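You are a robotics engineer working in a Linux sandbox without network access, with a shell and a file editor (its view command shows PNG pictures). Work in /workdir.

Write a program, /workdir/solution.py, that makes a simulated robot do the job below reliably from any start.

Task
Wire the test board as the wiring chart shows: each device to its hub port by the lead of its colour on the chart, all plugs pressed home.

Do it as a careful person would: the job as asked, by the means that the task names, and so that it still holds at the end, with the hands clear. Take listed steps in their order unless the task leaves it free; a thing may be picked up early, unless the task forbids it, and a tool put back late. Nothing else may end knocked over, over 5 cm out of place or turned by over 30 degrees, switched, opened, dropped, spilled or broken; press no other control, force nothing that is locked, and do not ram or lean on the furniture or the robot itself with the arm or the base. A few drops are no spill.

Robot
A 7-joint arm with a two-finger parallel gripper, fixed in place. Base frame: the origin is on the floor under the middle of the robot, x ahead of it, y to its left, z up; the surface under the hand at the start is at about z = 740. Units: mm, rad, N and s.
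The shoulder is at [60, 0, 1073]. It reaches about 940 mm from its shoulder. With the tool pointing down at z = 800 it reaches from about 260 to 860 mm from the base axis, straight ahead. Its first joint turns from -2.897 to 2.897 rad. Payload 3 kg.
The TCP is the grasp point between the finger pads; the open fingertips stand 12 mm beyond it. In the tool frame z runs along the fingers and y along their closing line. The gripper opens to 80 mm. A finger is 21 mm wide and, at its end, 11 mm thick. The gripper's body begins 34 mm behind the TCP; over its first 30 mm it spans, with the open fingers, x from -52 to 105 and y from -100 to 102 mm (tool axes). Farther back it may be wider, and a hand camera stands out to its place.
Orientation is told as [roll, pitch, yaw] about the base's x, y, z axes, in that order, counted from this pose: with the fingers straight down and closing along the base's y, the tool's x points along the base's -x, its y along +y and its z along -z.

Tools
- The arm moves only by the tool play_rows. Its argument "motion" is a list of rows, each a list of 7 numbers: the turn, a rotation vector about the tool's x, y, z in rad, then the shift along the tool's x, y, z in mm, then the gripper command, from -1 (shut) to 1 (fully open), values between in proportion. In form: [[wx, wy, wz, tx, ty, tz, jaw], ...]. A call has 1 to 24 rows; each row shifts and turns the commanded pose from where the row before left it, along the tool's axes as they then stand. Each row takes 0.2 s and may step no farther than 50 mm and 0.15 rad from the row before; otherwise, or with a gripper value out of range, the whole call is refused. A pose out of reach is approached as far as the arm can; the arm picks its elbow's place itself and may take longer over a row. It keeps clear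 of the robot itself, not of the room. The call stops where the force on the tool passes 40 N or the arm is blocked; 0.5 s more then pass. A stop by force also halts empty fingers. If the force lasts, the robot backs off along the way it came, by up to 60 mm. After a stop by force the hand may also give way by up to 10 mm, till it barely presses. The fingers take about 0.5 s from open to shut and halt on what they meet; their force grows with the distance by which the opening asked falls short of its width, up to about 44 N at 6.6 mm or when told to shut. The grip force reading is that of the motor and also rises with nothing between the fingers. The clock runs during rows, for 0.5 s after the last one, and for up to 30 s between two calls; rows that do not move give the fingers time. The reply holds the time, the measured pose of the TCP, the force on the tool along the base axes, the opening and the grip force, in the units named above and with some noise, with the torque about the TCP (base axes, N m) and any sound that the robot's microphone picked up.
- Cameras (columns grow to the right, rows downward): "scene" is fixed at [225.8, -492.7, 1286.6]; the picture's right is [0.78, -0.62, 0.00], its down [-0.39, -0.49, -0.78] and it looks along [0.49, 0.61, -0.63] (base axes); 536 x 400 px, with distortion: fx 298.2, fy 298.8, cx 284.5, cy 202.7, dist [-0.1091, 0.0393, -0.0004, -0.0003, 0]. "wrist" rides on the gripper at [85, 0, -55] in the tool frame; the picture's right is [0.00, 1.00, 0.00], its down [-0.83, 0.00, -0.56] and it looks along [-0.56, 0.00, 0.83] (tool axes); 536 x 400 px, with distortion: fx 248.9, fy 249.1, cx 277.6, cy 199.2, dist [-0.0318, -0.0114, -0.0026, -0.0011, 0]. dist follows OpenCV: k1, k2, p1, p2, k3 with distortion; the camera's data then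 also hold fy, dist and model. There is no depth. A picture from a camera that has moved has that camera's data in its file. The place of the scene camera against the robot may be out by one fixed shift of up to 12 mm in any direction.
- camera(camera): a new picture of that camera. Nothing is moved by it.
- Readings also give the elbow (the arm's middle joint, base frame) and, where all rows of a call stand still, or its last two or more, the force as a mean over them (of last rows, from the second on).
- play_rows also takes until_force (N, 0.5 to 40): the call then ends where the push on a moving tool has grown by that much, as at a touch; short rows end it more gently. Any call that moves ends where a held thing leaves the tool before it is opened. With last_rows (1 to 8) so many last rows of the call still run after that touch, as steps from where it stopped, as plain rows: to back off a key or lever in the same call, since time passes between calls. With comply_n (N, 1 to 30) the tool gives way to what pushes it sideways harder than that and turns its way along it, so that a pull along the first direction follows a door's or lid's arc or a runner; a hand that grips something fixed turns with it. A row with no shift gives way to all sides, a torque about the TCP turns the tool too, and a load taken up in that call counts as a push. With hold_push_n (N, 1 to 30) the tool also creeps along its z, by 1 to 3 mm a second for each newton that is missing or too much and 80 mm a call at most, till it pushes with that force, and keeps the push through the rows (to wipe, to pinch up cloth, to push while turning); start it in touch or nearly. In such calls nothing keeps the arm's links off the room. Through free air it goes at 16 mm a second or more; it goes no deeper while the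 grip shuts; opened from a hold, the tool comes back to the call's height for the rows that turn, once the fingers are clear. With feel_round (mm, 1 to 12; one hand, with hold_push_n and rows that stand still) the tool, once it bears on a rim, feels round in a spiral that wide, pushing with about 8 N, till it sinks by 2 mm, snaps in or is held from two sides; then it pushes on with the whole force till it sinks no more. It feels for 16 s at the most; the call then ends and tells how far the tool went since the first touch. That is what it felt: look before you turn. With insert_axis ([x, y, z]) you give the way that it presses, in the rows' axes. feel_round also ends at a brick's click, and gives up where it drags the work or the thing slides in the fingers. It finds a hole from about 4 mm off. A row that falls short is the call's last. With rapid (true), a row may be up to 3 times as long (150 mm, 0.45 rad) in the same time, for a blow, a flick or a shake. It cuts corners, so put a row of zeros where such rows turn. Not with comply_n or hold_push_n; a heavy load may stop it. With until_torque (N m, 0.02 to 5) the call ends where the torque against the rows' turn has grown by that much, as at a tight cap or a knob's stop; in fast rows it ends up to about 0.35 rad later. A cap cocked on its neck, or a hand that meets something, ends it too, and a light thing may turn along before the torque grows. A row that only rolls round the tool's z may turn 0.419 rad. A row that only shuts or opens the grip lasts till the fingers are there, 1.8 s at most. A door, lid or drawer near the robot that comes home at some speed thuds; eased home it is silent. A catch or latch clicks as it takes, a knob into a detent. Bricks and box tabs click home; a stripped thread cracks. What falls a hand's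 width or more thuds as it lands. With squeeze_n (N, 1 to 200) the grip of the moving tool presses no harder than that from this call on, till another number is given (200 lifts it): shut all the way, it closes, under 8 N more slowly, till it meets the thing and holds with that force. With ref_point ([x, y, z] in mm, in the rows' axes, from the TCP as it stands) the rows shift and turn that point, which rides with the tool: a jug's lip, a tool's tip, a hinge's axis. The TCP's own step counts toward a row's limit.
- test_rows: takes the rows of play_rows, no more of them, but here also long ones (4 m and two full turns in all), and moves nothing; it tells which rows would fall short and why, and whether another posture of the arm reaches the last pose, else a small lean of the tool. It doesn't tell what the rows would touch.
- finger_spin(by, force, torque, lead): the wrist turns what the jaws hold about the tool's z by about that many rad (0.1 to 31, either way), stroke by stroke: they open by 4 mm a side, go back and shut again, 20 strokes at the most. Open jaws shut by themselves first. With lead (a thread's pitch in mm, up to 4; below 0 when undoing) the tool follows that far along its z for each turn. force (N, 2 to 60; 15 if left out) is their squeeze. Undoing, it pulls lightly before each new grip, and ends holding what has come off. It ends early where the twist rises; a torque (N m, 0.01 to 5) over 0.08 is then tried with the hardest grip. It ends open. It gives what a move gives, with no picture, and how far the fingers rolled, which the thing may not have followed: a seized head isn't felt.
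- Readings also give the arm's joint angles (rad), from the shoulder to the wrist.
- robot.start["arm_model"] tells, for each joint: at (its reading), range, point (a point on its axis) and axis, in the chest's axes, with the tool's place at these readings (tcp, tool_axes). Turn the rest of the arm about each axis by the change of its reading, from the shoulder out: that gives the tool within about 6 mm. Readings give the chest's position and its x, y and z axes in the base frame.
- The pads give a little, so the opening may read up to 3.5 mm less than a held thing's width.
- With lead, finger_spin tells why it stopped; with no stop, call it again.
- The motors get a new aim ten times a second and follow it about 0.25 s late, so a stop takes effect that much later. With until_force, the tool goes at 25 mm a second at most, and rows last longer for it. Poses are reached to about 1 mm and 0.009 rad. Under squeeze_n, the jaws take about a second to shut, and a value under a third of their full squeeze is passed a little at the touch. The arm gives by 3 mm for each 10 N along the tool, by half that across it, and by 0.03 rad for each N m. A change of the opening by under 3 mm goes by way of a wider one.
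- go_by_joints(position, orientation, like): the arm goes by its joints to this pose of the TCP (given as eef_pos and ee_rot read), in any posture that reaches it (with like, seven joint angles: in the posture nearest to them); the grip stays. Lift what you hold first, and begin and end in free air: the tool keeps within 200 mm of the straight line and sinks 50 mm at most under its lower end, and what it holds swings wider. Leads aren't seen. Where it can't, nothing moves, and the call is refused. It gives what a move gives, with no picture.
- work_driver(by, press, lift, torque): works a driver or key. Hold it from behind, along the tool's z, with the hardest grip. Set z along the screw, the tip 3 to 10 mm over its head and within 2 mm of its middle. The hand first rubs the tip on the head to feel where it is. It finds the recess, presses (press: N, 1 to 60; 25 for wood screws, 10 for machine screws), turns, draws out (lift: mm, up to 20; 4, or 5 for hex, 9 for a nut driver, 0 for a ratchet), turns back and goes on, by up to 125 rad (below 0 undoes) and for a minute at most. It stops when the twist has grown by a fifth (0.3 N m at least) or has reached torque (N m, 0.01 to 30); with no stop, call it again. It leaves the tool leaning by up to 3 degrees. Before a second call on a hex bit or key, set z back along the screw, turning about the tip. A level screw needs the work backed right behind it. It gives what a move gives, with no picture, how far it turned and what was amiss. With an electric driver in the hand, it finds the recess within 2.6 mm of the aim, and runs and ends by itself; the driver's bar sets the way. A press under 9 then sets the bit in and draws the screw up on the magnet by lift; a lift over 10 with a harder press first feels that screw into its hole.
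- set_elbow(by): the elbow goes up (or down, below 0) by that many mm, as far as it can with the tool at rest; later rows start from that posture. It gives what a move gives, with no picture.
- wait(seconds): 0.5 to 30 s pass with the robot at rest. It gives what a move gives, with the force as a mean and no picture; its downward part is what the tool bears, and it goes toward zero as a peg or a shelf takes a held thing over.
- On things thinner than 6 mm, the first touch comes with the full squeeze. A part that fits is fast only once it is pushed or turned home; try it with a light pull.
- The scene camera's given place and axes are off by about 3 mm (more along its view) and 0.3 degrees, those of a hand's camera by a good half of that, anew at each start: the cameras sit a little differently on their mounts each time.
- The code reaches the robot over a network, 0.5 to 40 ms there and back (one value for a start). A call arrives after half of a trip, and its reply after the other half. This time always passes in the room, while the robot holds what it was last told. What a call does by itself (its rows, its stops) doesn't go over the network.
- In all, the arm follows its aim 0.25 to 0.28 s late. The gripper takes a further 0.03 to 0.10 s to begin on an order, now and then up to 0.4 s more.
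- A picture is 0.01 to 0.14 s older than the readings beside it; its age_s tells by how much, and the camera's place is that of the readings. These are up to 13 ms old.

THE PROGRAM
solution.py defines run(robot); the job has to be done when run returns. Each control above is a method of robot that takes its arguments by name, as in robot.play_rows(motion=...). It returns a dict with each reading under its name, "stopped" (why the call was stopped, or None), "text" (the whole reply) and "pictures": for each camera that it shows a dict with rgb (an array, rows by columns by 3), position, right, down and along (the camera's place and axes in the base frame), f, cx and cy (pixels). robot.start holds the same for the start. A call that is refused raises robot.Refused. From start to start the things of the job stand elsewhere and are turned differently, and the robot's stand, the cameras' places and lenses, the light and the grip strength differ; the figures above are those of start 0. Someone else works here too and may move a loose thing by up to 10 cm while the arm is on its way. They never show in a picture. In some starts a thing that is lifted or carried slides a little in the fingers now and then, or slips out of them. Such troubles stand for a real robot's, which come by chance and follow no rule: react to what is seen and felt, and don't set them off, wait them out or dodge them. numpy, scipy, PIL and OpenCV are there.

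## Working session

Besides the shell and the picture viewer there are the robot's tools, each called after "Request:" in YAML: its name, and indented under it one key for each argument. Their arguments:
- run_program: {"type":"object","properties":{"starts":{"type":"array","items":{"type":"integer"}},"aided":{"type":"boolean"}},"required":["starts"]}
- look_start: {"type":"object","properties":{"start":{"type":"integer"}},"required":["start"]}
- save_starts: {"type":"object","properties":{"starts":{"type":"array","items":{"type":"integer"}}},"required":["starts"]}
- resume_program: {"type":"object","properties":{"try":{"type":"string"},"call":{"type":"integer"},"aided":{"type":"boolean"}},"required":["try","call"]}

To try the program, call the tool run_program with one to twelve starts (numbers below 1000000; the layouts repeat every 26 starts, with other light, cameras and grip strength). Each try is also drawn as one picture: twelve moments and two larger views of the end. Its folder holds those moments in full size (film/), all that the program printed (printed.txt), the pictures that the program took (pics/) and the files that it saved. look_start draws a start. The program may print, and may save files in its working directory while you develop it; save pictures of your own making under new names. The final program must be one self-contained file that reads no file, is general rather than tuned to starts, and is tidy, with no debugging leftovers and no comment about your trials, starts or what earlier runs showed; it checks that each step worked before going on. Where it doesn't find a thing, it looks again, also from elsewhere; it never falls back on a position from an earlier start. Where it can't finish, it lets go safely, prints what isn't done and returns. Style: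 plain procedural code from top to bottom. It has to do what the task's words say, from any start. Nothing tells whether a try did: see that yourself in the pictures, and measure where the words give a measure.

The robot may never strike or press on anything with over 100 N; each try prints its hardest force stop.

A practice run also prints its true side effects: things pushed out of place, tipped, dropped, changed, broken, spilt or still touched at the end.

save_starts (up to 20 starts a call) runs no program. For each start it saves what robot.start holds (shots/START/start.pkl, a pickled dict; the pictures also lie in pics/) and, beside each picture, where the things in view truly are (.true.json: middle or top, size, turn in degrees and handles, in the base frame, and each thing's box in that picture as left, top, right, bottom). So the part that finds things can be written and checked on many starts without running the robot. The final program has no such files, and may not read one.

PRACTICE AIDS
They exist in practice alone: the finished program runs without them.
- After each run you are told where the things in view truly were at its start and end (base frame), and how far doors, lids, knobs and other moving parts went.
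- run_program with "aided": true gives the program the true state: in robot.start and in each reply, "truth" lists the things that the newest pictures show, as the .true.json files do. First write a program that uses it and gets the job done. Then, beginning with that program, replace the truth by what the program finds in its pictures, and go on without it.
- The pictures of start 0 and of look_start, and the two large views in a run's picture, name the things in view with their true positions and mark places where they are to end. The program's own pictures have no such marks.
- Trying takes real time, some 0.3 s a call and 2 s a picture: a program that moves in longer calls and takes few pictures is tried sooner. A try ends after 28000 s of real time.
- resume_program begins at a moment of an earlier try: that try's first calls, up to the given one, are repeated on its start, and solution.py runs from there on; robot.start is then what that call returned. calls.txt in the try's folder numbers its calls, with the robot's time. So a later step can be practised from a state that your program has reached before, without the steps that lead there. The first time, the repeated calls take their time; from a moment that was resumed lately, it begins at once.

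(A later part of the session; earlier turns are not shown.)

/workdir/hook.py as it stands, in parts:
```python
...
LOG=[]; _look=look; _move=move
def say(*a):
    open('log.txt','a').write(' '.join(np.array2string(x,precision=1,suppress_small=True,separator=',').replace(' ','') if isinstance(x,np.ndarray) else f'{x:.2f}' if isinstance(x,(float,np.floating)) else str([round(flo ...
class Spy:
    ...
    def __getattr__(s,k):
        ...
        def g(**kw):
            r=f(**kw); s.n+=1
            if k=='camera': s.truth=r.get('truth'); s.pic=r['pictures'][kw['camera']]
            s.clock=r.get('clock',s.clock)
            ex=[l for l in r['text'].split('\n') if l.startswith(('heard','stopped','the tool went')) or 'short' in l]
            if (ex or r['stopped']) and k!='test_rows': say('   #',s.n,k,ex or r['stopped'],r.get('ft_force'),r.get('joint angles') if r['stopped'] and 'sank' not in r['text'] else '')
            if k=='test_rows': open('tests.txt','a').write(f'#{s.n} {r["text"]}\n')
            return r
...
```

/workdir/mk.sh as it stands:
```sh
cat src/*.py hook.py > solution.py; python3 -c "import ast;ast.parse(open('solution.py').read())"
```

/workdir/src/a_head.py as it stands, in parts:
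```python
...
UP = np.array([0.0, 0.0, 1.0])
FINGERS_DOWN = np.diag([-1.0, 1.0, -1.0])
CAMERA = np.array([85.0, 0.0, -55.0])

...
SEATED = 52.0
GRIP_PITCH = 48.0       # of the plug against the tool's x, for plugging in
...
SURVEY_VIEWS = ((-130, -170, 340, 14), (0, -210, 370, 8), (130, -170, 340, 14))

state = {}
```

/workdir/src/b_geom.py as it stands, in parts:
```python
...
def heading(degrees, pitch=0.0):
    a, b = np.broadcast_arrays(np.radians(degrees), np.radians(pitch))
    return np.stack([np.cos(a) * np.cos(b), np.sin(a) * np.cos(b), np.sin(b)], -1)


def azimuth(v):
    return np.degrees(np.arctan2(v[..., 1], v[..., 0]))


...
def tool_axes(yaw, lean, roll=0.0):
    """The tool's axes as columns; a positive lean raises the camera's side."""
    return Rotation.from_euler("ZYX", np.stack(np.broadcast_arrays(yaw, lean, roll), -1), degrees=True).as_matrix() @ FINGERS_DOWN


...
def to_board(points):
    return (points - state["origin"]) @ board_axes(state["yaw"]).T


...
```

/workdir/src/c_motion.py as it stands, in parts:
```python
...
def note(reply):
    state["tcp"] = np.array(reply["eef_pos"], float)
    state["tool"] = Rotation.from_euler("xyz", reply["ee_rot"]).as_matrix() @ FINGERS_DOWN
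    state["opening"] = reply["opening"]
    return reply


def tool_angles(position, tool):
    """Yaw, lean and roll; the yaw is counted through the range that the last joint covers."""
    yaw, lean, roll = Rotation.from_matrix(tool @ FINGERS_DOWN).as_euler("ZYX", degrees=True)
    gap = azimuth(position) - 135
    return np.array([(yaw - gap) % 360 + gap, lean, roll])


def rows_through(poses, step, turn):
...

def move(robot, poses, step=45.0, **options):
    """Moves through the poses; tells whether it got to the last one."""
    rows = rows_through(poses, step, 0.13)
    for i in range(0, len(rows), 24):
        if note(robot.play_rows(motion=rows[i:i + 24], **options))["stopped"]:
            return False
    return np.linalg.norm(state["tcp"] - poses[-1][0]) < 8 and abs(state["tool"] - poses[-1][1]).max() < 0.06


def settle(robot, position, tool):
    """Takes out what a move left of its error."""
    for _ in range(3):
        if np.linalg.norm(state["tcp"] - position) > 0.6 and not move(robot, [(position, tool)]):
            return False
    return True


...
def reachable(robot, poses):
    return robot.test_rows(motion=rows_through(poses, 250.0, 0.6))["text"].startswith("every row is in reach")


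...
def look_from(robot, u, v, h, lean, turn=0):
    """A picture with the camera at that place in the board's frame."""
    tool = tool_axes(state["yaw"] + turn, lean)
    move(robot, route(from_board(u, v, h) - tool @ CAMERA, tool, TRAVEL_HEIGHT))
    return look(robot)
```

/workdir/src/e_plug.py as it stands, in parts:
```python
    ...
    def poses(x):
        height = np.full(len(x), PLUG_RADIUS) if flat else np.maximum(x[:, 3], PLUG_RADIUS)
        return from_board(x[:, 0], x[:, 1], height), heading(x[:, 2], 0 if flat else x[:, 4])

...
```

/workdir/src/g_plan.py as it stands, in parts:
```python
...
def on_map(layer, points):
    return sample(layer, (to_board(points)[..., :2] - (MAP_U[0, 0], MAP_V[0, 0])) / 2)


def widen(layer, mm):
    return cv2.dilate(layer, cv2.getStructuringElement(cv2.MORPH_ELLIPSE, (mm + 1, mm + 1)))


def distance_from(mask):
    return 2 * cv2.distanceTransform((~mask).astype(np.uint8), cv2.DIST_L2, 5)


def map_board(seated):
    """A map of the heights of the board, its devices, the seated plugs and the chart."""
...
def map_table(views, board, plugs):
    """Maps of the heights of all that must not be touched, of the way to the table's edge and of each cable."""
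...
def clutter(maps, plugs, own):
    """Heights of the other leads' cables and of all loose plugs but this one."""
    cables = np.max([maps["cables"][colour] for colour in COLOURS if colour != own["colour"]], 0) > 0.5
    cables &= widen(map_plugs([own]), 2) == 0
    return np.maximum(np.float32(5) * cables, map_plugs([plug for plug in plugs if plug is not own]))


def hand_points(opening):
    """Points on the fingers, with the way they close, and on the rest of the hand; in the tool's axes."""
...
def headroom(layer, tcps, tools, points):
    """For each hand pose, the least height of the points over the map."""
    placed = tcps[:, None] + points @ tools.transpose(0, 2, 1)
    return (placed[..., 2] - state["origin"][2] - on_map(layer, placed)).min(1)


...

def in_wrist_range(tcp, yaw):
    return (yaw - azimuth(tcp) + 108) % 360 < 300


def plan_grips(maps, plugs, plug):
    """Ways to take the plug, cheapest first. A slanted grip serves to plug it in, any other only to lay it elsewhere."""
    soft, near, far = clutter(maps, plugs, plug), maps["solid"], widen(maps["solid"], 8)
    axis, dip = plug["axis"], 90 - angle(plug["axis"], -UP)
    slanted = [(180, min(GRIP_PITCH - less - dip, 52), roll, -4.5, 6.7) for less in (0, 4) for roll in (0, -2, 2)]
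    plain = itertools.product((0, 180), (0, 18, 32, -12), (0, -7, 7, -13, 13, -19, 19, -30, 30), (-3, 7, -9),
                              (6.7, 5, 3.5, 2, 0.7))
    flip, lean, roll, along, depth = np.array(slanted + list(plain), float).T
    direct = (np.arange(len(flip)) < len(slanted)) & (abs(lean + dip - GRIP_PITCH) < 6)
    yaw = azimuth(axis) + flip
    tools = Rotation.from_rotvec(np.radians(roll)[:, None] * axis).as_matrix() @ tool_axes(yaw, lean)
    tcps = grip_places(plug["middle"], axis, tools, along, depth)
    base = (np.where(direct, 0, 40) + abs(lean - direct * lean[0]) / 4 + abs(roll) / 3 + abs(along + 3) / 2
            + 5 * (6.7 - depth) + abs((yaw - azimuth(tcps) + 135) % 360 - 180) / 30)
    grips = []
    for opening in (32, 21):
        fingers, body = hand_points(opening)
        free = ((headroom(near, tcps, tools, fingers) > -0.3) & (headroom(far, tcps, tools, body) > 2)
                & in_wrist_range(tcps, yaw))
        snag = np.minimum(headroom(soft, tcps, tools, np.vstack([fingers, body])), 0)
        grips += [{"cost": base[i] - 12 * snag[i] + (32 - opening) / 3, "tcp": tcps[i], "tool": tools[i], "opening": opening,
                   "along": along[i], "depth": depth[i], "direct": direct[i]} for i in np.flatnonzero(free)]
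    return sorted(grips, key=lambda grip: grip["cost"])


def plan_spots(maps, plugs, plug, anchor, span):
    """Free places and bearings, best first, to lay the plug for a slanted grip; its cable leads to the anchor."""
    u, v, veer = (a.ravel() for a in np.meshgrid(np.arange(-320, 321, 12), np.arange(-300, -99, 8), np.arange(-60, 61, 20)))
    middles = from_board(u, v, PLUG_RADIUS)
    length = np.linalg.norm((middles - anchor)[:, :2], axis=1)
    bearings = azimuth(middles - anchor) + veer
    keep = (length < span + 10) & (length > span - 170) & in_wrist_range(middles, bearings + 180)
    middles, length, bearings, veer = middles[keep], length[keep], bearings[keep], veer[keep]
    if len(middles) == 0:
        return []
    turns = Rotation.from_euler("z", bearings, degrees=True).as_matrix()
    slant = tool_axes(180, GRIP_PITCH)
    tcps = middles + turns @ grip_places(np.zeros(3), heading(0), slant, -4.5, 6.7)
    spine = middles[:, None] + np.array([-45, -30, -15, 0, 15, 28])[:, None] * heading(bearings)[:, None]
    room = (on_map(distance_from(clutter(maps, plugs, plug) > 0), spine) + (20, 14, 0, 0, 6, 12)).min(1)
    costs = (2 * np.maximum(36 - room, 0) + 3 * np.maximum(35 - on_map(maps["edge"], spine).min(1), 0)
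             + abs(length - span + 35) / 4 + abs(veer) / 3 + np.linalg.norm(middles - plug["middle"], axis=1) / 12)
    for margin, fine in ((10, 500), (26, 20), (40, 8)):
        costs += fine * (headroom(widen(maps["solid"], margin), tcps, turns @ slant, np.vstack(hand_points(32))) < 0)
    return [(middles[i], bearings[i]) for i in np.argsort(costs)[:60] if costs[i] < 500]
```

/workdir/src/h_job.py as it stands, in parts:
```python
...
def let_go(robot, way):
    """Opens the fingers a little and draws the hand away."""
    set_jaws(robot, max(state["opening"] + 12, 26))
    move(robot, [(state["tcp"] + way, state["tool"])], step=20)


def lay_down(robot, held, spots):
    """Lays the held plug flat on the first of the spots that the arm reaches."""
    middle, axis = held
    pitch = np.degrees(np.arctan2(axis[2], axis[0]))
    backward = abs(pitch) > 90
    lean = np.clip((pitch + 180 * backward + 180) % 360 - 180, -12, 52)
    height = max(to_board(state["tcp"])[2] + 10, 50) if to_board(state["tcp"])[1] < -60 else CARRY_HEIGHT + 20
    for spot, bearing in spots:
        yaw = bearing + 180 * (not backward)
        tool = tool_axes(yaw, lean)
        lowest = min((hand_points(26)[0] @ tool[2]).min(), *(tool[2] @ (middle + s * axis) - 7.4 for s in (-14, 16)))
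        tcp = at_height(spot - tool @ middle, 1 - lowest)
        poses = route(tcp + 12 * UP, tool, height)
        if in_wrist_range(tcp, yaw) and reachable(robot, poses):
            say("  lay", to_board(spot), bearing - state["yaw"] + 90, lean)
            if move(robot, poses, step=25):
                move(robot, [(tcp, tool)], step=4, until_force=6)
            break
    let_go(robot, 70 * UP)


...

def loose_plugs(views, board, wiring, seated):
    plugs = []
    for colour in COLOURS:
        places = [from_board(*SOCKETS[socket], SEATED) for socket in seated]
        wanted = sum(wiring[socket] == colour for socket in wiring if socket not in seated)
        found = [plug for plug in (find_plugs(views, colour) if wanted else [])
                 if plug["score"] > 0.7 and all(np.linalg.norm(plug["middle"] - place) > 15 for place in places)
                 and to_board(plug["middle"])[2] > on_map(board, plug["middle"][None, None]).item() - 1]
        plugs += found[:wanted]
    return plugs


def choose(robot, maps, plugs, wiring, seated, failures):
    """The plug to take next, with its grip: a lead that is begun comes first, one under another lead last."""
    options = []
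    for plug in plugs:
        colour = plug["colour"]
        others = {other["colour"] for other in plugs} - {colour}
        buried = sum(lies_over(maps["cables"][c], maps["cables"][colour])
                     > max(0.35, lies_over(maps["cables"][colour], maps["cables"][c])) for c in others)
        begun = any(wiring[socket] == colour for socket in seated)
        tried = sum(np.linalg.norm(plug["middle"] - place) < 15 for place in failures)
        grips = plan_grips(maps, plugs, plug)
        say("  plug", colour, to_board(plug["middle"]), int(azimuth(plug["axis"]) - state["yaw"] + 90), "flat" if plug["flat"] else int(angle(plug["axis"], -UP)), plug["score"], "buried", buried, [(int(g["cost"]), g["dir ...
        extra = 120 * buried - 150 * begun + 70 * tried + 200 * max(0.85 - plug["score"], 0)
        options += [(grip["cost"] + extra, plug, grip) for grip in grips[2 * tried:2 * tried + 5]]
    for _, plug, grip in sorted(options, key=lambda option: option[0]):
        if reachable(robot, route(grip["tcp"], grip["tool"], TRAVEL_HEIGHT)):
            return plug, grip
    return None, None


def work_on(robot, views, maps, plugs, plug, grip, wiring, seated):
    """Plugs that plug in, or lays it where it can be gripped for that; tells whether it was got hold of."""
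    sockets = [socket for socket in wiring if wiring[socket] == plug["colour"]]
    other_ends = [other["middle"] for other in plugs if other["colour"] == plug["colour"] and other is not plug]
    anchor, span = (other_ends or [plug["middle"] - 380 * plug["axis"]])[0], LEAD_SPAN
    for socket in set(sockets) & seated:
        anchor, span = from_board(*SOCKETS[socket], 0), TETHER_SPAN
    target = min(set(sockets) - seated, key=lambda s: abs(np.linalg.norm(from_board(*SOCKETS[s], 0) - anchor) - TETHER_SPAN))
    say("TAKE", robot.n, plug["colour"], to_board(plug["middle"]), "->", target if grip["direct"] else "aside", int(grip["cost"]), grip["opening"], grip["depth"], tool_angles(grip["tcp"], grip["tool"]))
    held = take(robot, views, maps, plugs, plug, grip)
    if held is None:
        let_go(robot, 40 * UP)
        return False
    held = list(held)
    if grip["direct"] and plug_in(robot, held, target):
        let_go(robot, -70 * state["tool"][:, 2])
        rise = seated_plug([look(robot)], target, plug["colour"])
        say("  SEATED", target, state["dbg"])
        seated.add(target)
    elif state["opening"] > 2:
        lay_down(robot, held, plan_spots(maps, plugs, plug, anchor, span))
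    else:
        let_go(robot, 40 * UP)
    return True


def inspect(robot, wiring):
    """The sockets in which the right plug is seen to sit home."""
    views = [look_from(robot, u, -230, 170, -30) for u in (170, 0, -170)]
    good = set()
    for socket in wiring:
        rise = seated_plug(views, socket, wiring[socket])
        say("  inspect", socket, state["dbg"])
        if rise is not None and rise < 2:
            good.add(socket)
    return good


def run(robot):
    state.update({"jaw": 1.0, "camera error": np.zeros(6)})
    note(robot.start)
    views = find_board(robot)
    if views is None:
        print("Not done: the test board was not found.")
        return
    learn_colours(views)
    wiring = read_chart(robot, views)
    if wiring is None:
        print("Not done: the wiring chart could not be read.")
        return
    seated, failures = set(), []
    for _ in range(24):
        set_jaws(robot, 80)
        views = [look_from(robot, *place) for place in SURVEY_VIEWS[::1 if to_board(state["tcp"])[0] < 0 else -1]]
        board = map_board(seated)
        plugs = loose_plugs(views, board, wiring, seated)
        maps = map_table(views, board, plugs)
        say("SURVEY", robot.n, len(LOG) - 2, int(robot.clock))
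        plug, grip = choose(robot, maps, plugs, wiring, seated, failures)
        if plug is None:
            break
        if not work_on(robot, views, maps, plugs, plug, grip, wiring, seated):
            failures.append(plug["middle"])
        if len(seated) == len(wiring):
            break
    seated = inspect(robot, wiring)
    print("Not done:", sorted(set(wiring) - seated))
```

View /workdir/v/a.png

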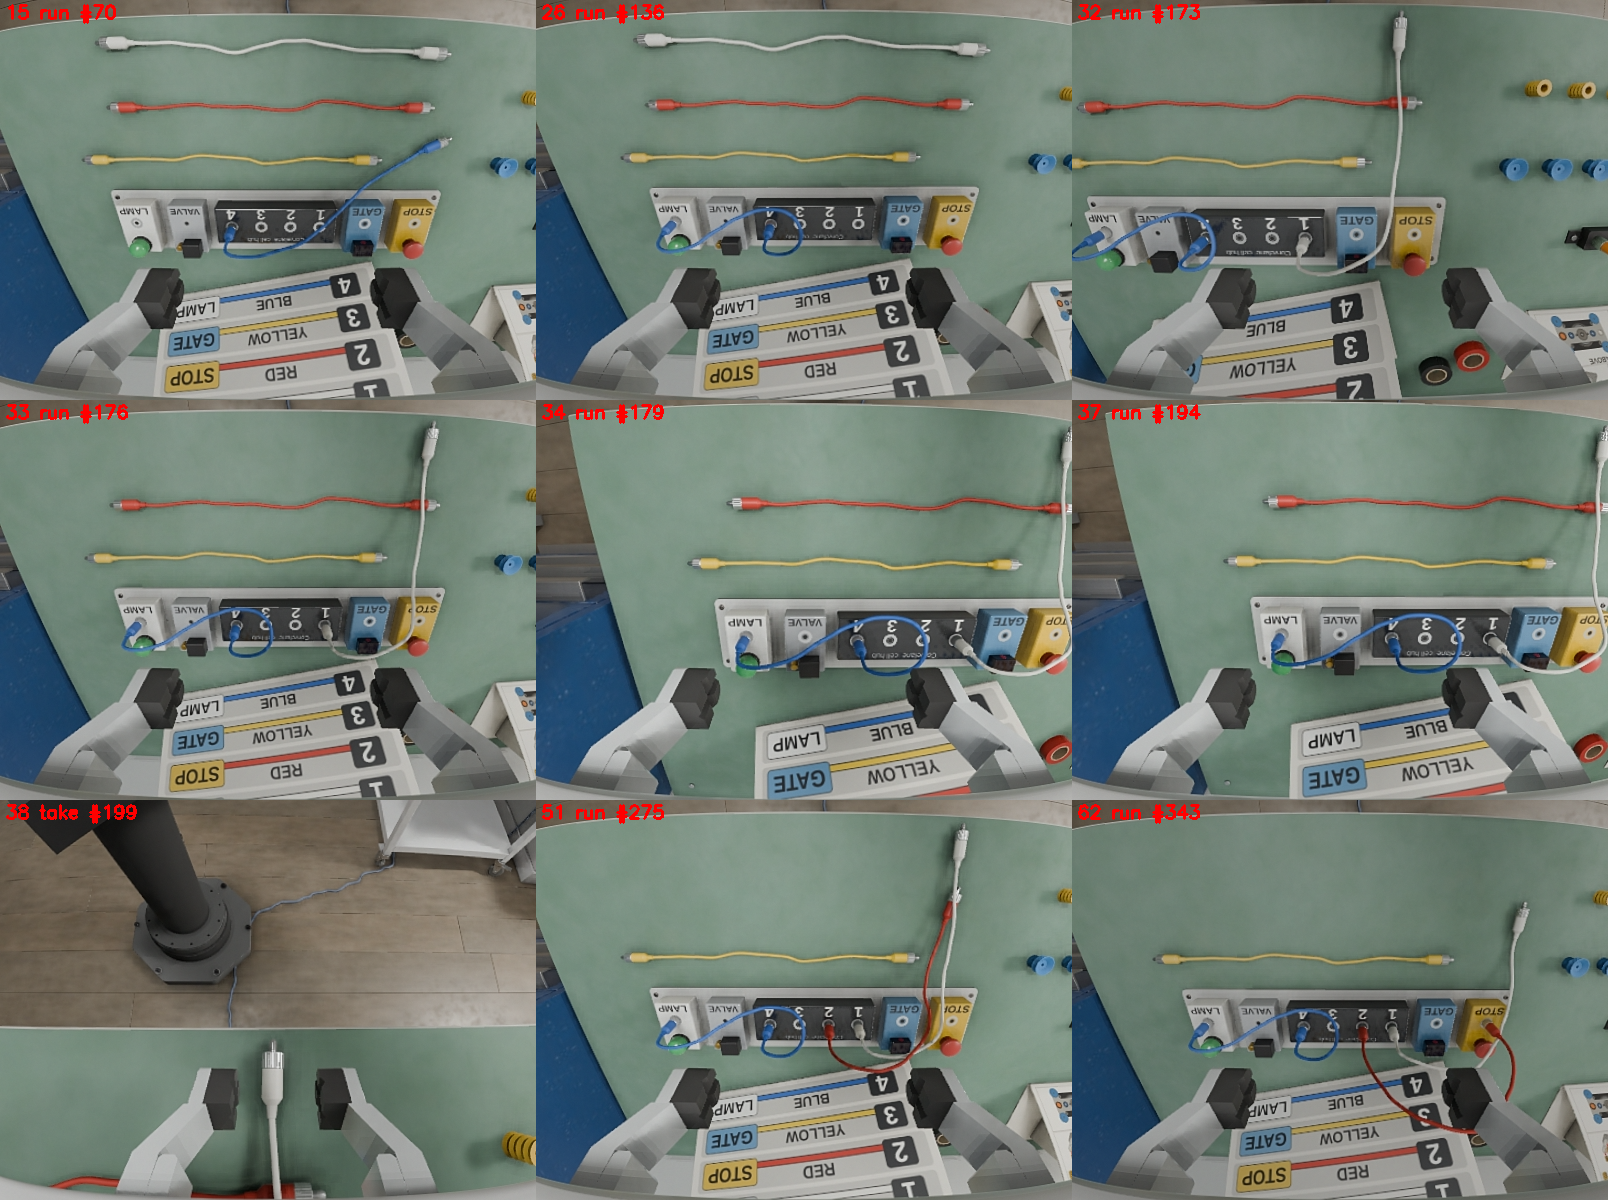

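```bash
cd /workdir && python3 - <<'E'
def sub(f,*pairs):
    s=open(f).read()
    for a,b in pairs:
        assert a in s,(f,a)
        s=s.replace(a,b)
    open(f,'w').write(s)
open('ed.py','w').write('''def sub(f,*pairs):
    f='/workdir/'+f; s=open(f).read()
    for a,b in pairs:
        assert a in s,(f,a)
        s=s.replace(a,b)
    open(f,'w').write(s)
def cut(f,a,b,new):
    f='/workdir/'+f; s=open(f).read(); i=s.index(a); j=s.index(b,i+1) if b else len(s)
    open(f,'w').write(s[:i]+new+s[j:])
''')
from ed import *
sub('src/a_head.py',('CAMERA = np','SHOULDER = np.array([60.0, 0.0, 1073.0])\nCAMERA = np'),
 ('''
state = {}''','''SEARCH_VIEWS = ((-330, -170, 320, 14), (-190, -70, 260, 22), (0, -60, 260, 24), (190, -70, 260, 22), (330, -170, 320, 14))

state = {}'''))
sub('src/c_motion.py',('gap = azimuth(position) - 135','gap = azimuth(position - SHOULDER) - 135'))
cut('src/c_motion.py','def move','def settle','''def arrived(position, tool):
    return np.linalg.norm(state["tcp"] - position) < 6 and abs(state["tool"] - tool).max() < 0.05


def move(robot, poses, step=45.0, **options):
    """Moves through the poses; tells whether it got to the last one."""
    for way in (poses, poses[-1:]):
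        rows = rows_through(way, step, 0.13)
        for i in range(0, len(rows), 24):
            if note(robot.play_rows(motion=rows[i:i + 24], **options))["stopped"]:
                return False
        if arrived(*poses[-1]):
            return True
        say("   off", robot.n, state["tcp"] - poses[-1][0], abs(state["tool"] - poses[-1][1]).max(), robot.q)
    return False


''')
cut('src/g_plan.py','def in_wrist_range','def plan_grips','''def suits_arm(tcps, tools, margin=0.0):
    """Whether the wrist is within the arm's reach and the hand's yaw within the last joint's range."""
    flange = tcps - 207 * tools[..., 2] - SHOULDER
    along = np.sum(flange * tools[..., 2], -1)
    wrist = np.hypot(along, np.sqrt(np.sum(flange * flange, -1) - along * along) - 88)
    return (wrist < 705 - margin) & (abs(wrist_twist(tcps, tools)) < 150 - margin)


def wrist_twist(tcps, tools):
    """Degrees from the middle of the last joint's range."""
    return (azimuth(tools[..., 1]) - azimuth(tcps - SHOULDER) + 45) % 360 - 180


''')
sub('src/g_plan.py',('''    yaw = azimuth(axis) + flip
    tools = Rotation.from_rotvec(np.radians(roll)[:, None] * axis).as_matrix() @ tool_axes(yaw, lean)''','''    tools = Rotation.from_rotvec(np.radians(roll)[:, None] * axis).as_matrix() @ tool_axes(azimuth(axis) + flip, lean)'''),
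('''abs((yaw - azimuth(tcps) + 135) % 360 - 180) / 30)
''','''abs(wrist_twist(tcps, tools)) / 30)
    for place, tool in state["misses"]:
        if np.linalg.norm(place - plug["middle"]) < 15:
            base += 25 + 45 * (abs(tools - tool).max((1, 2)) < 0.25)
'''),
('''        free = ((headroom(near, tcps, tools, fingers) > -0.3) & (headroom(far, tcps, tools, body) > 2)
                & in_wrist_range(tcps, yaw))
        snag = np.minimum(headroom(soft, tcps, tools, np.vstack([fingers, body])), 0)
''','''        free = (headroom(near, tcps, tools, fingers) > -0.3) & (headroom(far, tcps, tools, body) > 2) & suits_arm(tcps, tools)
        snag = np.minimum(headroom(soft, tcps, tools, fingers), 0) + np.minimum(headroom(soft, tcps, tools, body) - 7, 0)
'''),
(''' & in_wrist_range(middles, bearings + 180)''',''' & suits_arm(middles + 9 * UP, tool_axes(bearings + 180, GRIP_PITCH), 20)'''),
('''    for margin, fine in''','''    costs += 30 * (headroom(widen(soft, 10), tcps, turns @ slant, hand_points(32)[1]) < 7)
    for place in state["spots used"]:
        costs += 40 * (np.linalg.norm(middles - place, axis=1) < 40)
    for margin, fine in'''),
('''    room = (on_map(distance_from(clutter(maps, plugs, plug) > 0), spine)''','''    soft = clutter(maps, plugs, plug)
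    room = (on_map(distance_from(soft > 0), spine)'''))
sub('src/h_job.py',('''        yaw = bearing + 180 * (not backward)
        tool = tool_axes(yaw, lean)
''','''        tool = tool_axes(bearing + 180 * (not backward), lean)
'''),('''if in_wrist_range(tcp, yaw) and reachable(robot, poses):
''','''if suits_arm(tcp, tool) and reachable(robot, poses):
            state["spots used"].append(spot)
'''),
('''        tried = sum(np.linalg.norm(plug["middle"] - place) < 15 for place in failures)
''',''),(' + 70 * tried',''),('grips[2 * tried:2 * tried + 5]','grips[:4] + [grip for grip in grips[4:] if not grip["direct"]][:12:3]'),
('wiring, seated, failures):','wiring, seated):'),
('''        let_go(robot, 40 * UP)
        return False
    held''','''        state["misses"].append((plug["middle"], grip["tool"]))
        let_go(robot, 40 * UP)
        return
    held'''),
('''        seated.add(target)
''','''        seated.add(target)
        move(robot, [(state["tcp"] - 80 * heading(state["yaw"]), state["tool"])])
'''),('''        let_go(robot, 40 * UP)
    return True
''','''        let_go(robot, 40 * UP)
'''),('''; tells whether it was got hold of."""''','''."""'''),('rise < 2:','rise < 3:'))
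cut('src/h_job.py','    seated, failures = set(), []',None,'''    seated, places = set(), SURVEY_VIEWS
    for _ in range(30):
        views = [look_from(robot, *place) for place in sorted(places, reverse=bool(to_board(state["tcp"])[0] > 0))]
        board = map_board(seated)
        plugs = loose_plugs(views, board, wiring, seated)
        maps = map_table(views, board, plugs)
        say("SURVEY", robot.n, len(LOG) - 2, int(robot.clock))
        plug, grip = choose(robot, maps, plugs, wiring, seated)
        if plug is not None:
            work_on(robot, views, maps, plugs, plug, grip, wiring, seated)
        elif places != SURVEY_VIEWS:
            break
        places = SURVEY_VIEWS + SEARCH_VIEWS * (plug is None)
        if len(seated) == len(wiring):
            break
    seated = inspect(robot, wiring)
    print("Not done:", sorted(set(wiring) - seated))
''')
sub('src/h_job.py',('"camera error": np.zeros(6)}','"camera error": np.zeros(6), "misses": [], "spots used": []}'))
sub('hook.py',("s.clock=r.get('clock',s.clock)","s.clock=r.get('clock',s.clock); s.q=r.get('joint angles',s.__dict__.get('q'))"))
E
cat > lg.sh <<'E'
sed 's/np.True_/T/g;s/np.False_/F/g;s/np.float64//g' runs/$1*/log.txt | sed "s/'stopped in row \([0-9]*\): it sank.*/sank \1/; s/the tool went since the first touch/went/; s/the force on the tool changed by as much as was asked; the commanded pose now lies on the row's line, as far along as the tool got/TOUCH/; s/; the commanded pose is now the measured one//"
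E
cat > brief.sh <<'E'
for d in runs/$1*; do echo "== $d"; sh lg.sh ${d#runs/} | grep -vE "^  (plug|close|gripped|held|pressed|SEATED|inspect)|^SURVEY|heard: snap', sank" | cut -c1-150; done
E
sh mk.sh
```

```text
(no output)
```

Request:
run_program:
  starts: [7,0]
  aided: true

```text
start 7: the program ran to its end; ended at 757 s after 516 calls; force stops 0; side effects: none; picture: runs/014_start7/film.png
truly, at the start (base frame, mm): red lead middle [399.0, 438.0, 747.0]; red plug middle [218.0, 453.0, 747.0], turned 112.0 degrees; red plug middle [537.0, 305.0, 747.0], turned -144.0 degrees; yellow lead middle [320.0, 614.0, 743.0]; yellow plug middle [178.0, 760.0, 747.0], turned 44.0 degrees; yellow plug middle [461.0, 467.0, 747.0], turned 44.0 degrees; white lead middle [310.0, 434.0, 743.0]; white plug middle [145.0, 554.0, 747.0], turned 54.0 degrees; white plug middle [475.0, 314.0, 747.0], turned 54.0 degrees; blue lead middle [261.0, 543.0, 743.0]; blue plug middle [110.0, 680.0, 747.0], turned 48.0 degrees; blue plug middle [411.0, 406.0, 747.0], turned 48.0 degrees
truly, at the end (base frame, mm): red lead middle [341.0, 683.0, 832.0]; red plug middle [380.0, 639.0, 792.0], turned 157.0 degrees; red plug middle [236.0, 773.0, 792.0], turned 112.0 degrees; yellow lead middle [355.0, 675.0, 895.0]; yellow plug middle [292.0, 716.0, 792.0], turned 67.0 degrees; yellow plug middle [412.0, 606.0, 792.0], turned -112.0 degrees; white lead middle [380.0, 609.0, 811.0]; white plug middle [491.0, 519.0, 792.0], turned 69.0 degrees; white plug middle [347.0, 671.0, 792.0], turned -112.0 degrees; blue lead middle [461.0, 559.0, 812.0]; blue plug middle [548.0, 462.0, 794.0], turned 158.0 degrees; blue plug middle [445.0, 573.0, 792.0],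 turned -111.0 degrees; suction cup middle [81.0, 803.0, 753.0], turned 45.0 degrees; suction cup middle [36.0, 848.0, 753.0], turned 45.0 degrees; wiring chart middle [557.0, 779.0, 873.0], turned -34.0 degrees
Not done: []

start 0: the program ran to its end; ended at 898 s after 640 calls; force stops 2, the hardest at 40 N; side effects: none; picture: runs/014_start0/film.png
truly, at the start (base frame, mm): red lead middle [497.0, 428.0, 751.0]; red plug middle [456.0, 622.0, 784.0], turned 17.0 degrees; red plug middle [581.0, 246.0, 747.0], turned 34.0 degrees; yellow lead middle [442.0, 553.0, 743.0]; yellow plug middle [293.0, 692.0, 747.0], turned 48.0 degrees; yellow plug middle [589.0, 411.0, 747.0], turned 46.0 degrees; white lead middle [353.0, 432.0, 743.0]; white plug middle [217.0, 584.0, 747.0], turned 42.0 degrees; white plug middle [488.0, 279.0, 747.0], turned 42.0 degrees; blue lead middle [446.0, 469.0, 745.0]; blue plug middle [299.0, 610.0, 747.0], turned 45.0 degrees; blue plug middle [588.0, 323.0, 747.0], turned 38.0 degrees; wiring chart middle [684.0, 689.0, 873.0], turned -55.0 degrees
truly, at the end (base frame, mm): red lead middle [438.0, 679.0, 830.0]; red plug middle [486.0, 603.0, 792.0], turned 68.0 degrees; red plug middle [342.0, 738.0, 792.0], turned -113.0 degrees; yellow lead middle [493.0, 640.0, 877.0]; yellow plug middle [399.0, 682.0, 792.0], turned 67.0 degrees; yellow plug middle [518.0, 570.0, 792.0], turned -67.0 degrees; white lead middle [503.0, 595.0, 829.0]; white plug middle [597.0, 487.0, 797.0], turned 76.0 degrees; white plug middle [453.0, 637.0, 793.0], turned -110.0 degrees; blue lead middle [658.0, 463.0, 806.0]; blue plug middle [552.0, 537.0, 793.0], turned 67.0 degrees; blue plug middle [697.0, 308.0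, 747.0], turned -8.0 degrees; suction cup middle [187.0, 768.0, 753.0], turned 45.0 degrees; buffer sleeve middle [106.0, 707.0, 752.0], turned 45.0 degrees; suction cup middle [142.0, 812.0, 753.0], turned 45.0 degrees; suction cup middle [98.0, 857.0, 753.0], turned 45.0 degrees
Not done: ['LAMP', 'VALVE']
```

```bash
cd /workdir; sh brief.sh 014
```

```text
== runs/014_start0
TAKE 32 white [207.1,-227.6,7.4] -> port 1 2 32 6.70 [131.3,48.,0.]
TAKE 69 white [-181.4,-220.9,7.4] -> VALVE 4 32 6.70 [12.6,48.,-0.]
TAKE 106 blue [-159.5,-127.4,7.4] -> aside 40 32 6.70 [134.1,0.,0.]
  lay [-116.,-188.,7.4] 209.73 0.40
TAKE 131 blue [-117.2,-187.,7.4] -> port 4 4 32 6.70 [-11.6,48.,-0.]
TAKE 168 blue [260.8,-124.3,7.4] -> LAMP 5 32 6.70 [81.9,44.,-2.8]
   # 177 play_rows ["stopped in row 4: TOUCH"] [-0.9, 0.1, 1.1] [1.299, 1.295, -0.899, 1.318, 0.323, 1.375, -0.941]
TAKE 189 blue [260.4,-123.9,7.4] -> aside 65 32 6.70 [84.7,0.,0.]
  lay [184.,-212.,7.4] -61.52 0.11
TAKE 215 blue [185.8,-213.5,7.4] -> LAMP 2 32 6.70 [33.7,48.,0.]
TAKE 253 red [296.,-185.5,7.4] -> STOP 2 32 6.70 [123.8,48.,0.]
TAKE 292 red [-52.3,-66.1,15.9] -> aside 41 32 6.70 [67.8,0.,0.]
  lay [-44.,-180.,7.4] -44.67 29.36
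TAKE 318 red [-45.5,-180.6,7.4] -> port 2 2 32 6.70 [51.9,48.,-0.]
TAKE 359 yellow [185.2,-62.7,7.4] -> aside 73 21 2.00 [135.7,0.,-13.]
   # 366 play_rows ["stopped in row 4: TOUCH"] [-0.1, 0.2, 1.0] [1.103, 0.841, -0.421, 1.82, 0.833, 0.405, -2.293]
   # 369 play_rows ['heard: pop, thud'] [0.8, -0.2, 0.0] 
TAKE 378 yellow [-221.5,-73.5,7.4] -> aside 88 21 0.70 [131.5,17.,-19.9]
  lay [-164.,-188.,7.4] 219.67 17.96
TAKE 402 yellow [-164.4,-190.5,7.4] -> GATE 4 32 6.70 [4.,48.,0.]
TAKE 440 yellow [180.8,-67.9,7.4] -> aside 90 32 3.50 [-57.9,-11.9,7.2]
   # 445 play_rows ["stopped in row 3: TOUCH"] [0.0, -0.6, 3.6] [1.672, 1.318, -1.133, 1.717, 1.23, 0.897, 1.133]
TAKE 457 yellow [180.4,-67.7,7.4] -> aside 127 21 2.00 [118.5,17.5,-13.6]
   # 465 play_rows ["stopped in row 4: TOUCH"] [0.0, -1.1, 4.1] [1.421, 0.969, -0.714, 1.843, 0.515, 0.41, -1.613]
TAKE 477 yellow [180.6,-67.8,7.4] -> aside 165 21 0.70 [-55.9,0.,19.]
   # 488 play_rows ['stopped in row 1: the force on the tool passed its limit at 40 N (the readings are from after the stop)'] [-1.8, -0.4, 7.1] [1.63
TAKE 500 yellow [180.,-65.4,7.4] -> aside 211 32 3.50 [-58.,-11.9,7.2]
   # 509 play_rows ['stopped in row 3: the force on the tool passed its limit at 40 N (the readings are from after the stop)'] [1.3, -2.9, 2.1] [1.627
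TAKE 521 yellow [180.2,-65.3,7.4] -> aside 245 21 2.00 [123.7,0.,-13.]
   # 530 play_rows ["stopped in row 4: TOUCH"] [-0.8, -1.3, -0.3] [1.213, 0.874, -0.513, 1.819, 0.855, 0.422, -2.025]
TAKE 542 yellow [180.6,-65.2,7.4] -> aside 272 21 2.00 [119.8,17.5,-13.6]
  lay [40.,-180.,7.4] -44.03 18.05
TAKE 570 yellow [47.1,-180.9,7.4] -> port 3 1 32 6.70 [60.8,48.,-0.]
  lay [4.,-204.,7.4] -53.97 38.49
TAKE 602 yellow [19.1,-206.2,7.4] -> port 3 2 32 6.70 [37.,48.,-0.]
== runs/014_start7
TAKE 32 red [322.5,-123.7,7.4] -> port 2 2 32 6.70 [125.3,48.,0.]
   # 41 play_rows ["stopped in row 4: TOUCH"] [-0.6, -0.5, -0.2] [1.21, 0.777, -0.466, 1.986, -0.752, 0.761, -0.737]
TAKE 53 red [-6.1,-245.4,7.4] -> port 2 3 32 6.70 [21.,48.,0.]
TAKE 91 red [284.1,-114.3,7.4] -> STOP 1 32 6.70 [108.9,48.,0.]
   # 100 play_rows ["stopped in row 2: TOUCH"] [0.2, -0.2, 0.8] [1.499, 0.979, -0.728, 1.803, -0.115, 0.986, -0.925]
TAKE 112 red [284.,-114.2,7.4] -> aside 65 32 6.70 [108.,0.,0.]
  lay [148.,-228.,7.4] -33.13 -0.11
TAKE 139 red [152.,-231.7,7.4] -> STOP 3 32 6.70 [56.4,44.,0.]
TAKE 174 blue [163.1,-142.1,7.4] -> port 4 2 32 6.70 [138.6,48.,0.]
   # 205 play_rows ['out of reach, approached as far as the arm can: row 2 (row 2: joint 6 at its end (1 is at the shoulder); short by 13.0 mm and 0.0
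   off 205 [9.1,7.6,1.4] 0.00 [1.695, 0.616, -0.627, 2.494, -0.007, -0.578, 0.513]
   # 206 play_rows ['out of reach, approached as far as the arm can: row 1 (row 1: joint 6 at its end (1 is at the shoulder); short by 5.0 mm and 0.0 
   off 206 [3.9,4.3,2.5] 0.01 [1.747, 0.618, -0.674, 2.512, -0.033, -0.572, 0.552]
TAKE 216 blue [-216.4,-157.1,7.4] -> LAMP 5 32 6.70 [-11.5,48.,-0.]
   off 230 [4.8,1.6,-12.1] 0.07 [1.552, 0.894, -0.4, 1.515, 1.216, 1.379, 0.808]
TAKE 256 white [272.3,-162.5,7.4] -> port 1 2 32 6.70 [143.7,48.,0.]
TAKE 295 white [-110.2,-236.6,7.4] -> VALVE 2 32 6.70 [66.9,48.,0.]
TAKE 330 yellow [155.2,-63.3,7.4] -> aside 85 21 2.00 [-42.3,17.5,13.6]
   # 339 play_rows ["stopped in row 4: TOUCH"] [-2.8, 1.5, 4.2] [1.682, 0.972, -0.908, 1.97, 1.625, 0.871, 0.517]
TAKE 351 yellow [-251.6,-57.1,7.4] -> aside 79 32 0.70 [133.8,0.,-13.]
   # 356 play_rows ["stopped in row 3: TOUCH"] [0.6, -0.7, 0.8] [1.866, 1.124, -0.585, 1.292, 0.552, 0.712, -1.108]
TAKE 368 yellow [-251.4,-57.2,7.4] -> aside 106 21 2.00 [130.,17.5,-13.6]
   # 377 play_rows ["stopped in row 3: TOUCH"] [-0.9, -0.2, 0.6] [1.833, 1.307, -0.641, 0.934, 0.272, 1.084, -0.826]
TAKE 389 yellow [155.2,-63.5,7.4] -> aside 112 21 0.70 [138.1,-11.3,-19.4]
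  lay [88.,-188.,7.4] -21.06 -12.00
TAKE 417 yellow [89.2,-189.6,7.4] -> port 3 1 32 6.70 [111.2,48.,0.]
TAKE 455 yellow [-280.3,-66.8,7.4] -> aside 45 32 6.70 [134.4,0.,0.]
  lay [-140.,-180.,7.4] -132.16 0.11
   # 469 play_rows ["stopped in row 4: TOUCH"] [1.5, -0.5, 1.3] [1.909, 0.791, -0.497, 1.93, 0.653, 0.586, -2.211]
TAKE 481 yellow [-154.,-176.7,7.4] -> GATE 3 32 6.70 [36.8,48.,-0.]
   # 513 play_rows ['out of reach, approached as far as the arm can: row 4 (row 4: joint 5, 6 at its end (1 is at the shoulder); short by 33.0 mm and 
   off 513 [53.4,-54.4,33.8] 0.01 [1.593, 0.604, -0.223, 1.564, 2.805, -0.578, -2.244]
   # 514 play_rows ['out of reach, approached as far as the arm can: row 1 (row 1: joint 5, 6 at its end (1 is at the shoulder); short by 11.0 mm and 
   off 514 [34.1,-36.,18.8] 0.02 [1.651, 0.668, -0.262, 1.504, 2.841, -0.572, -2.236]
```

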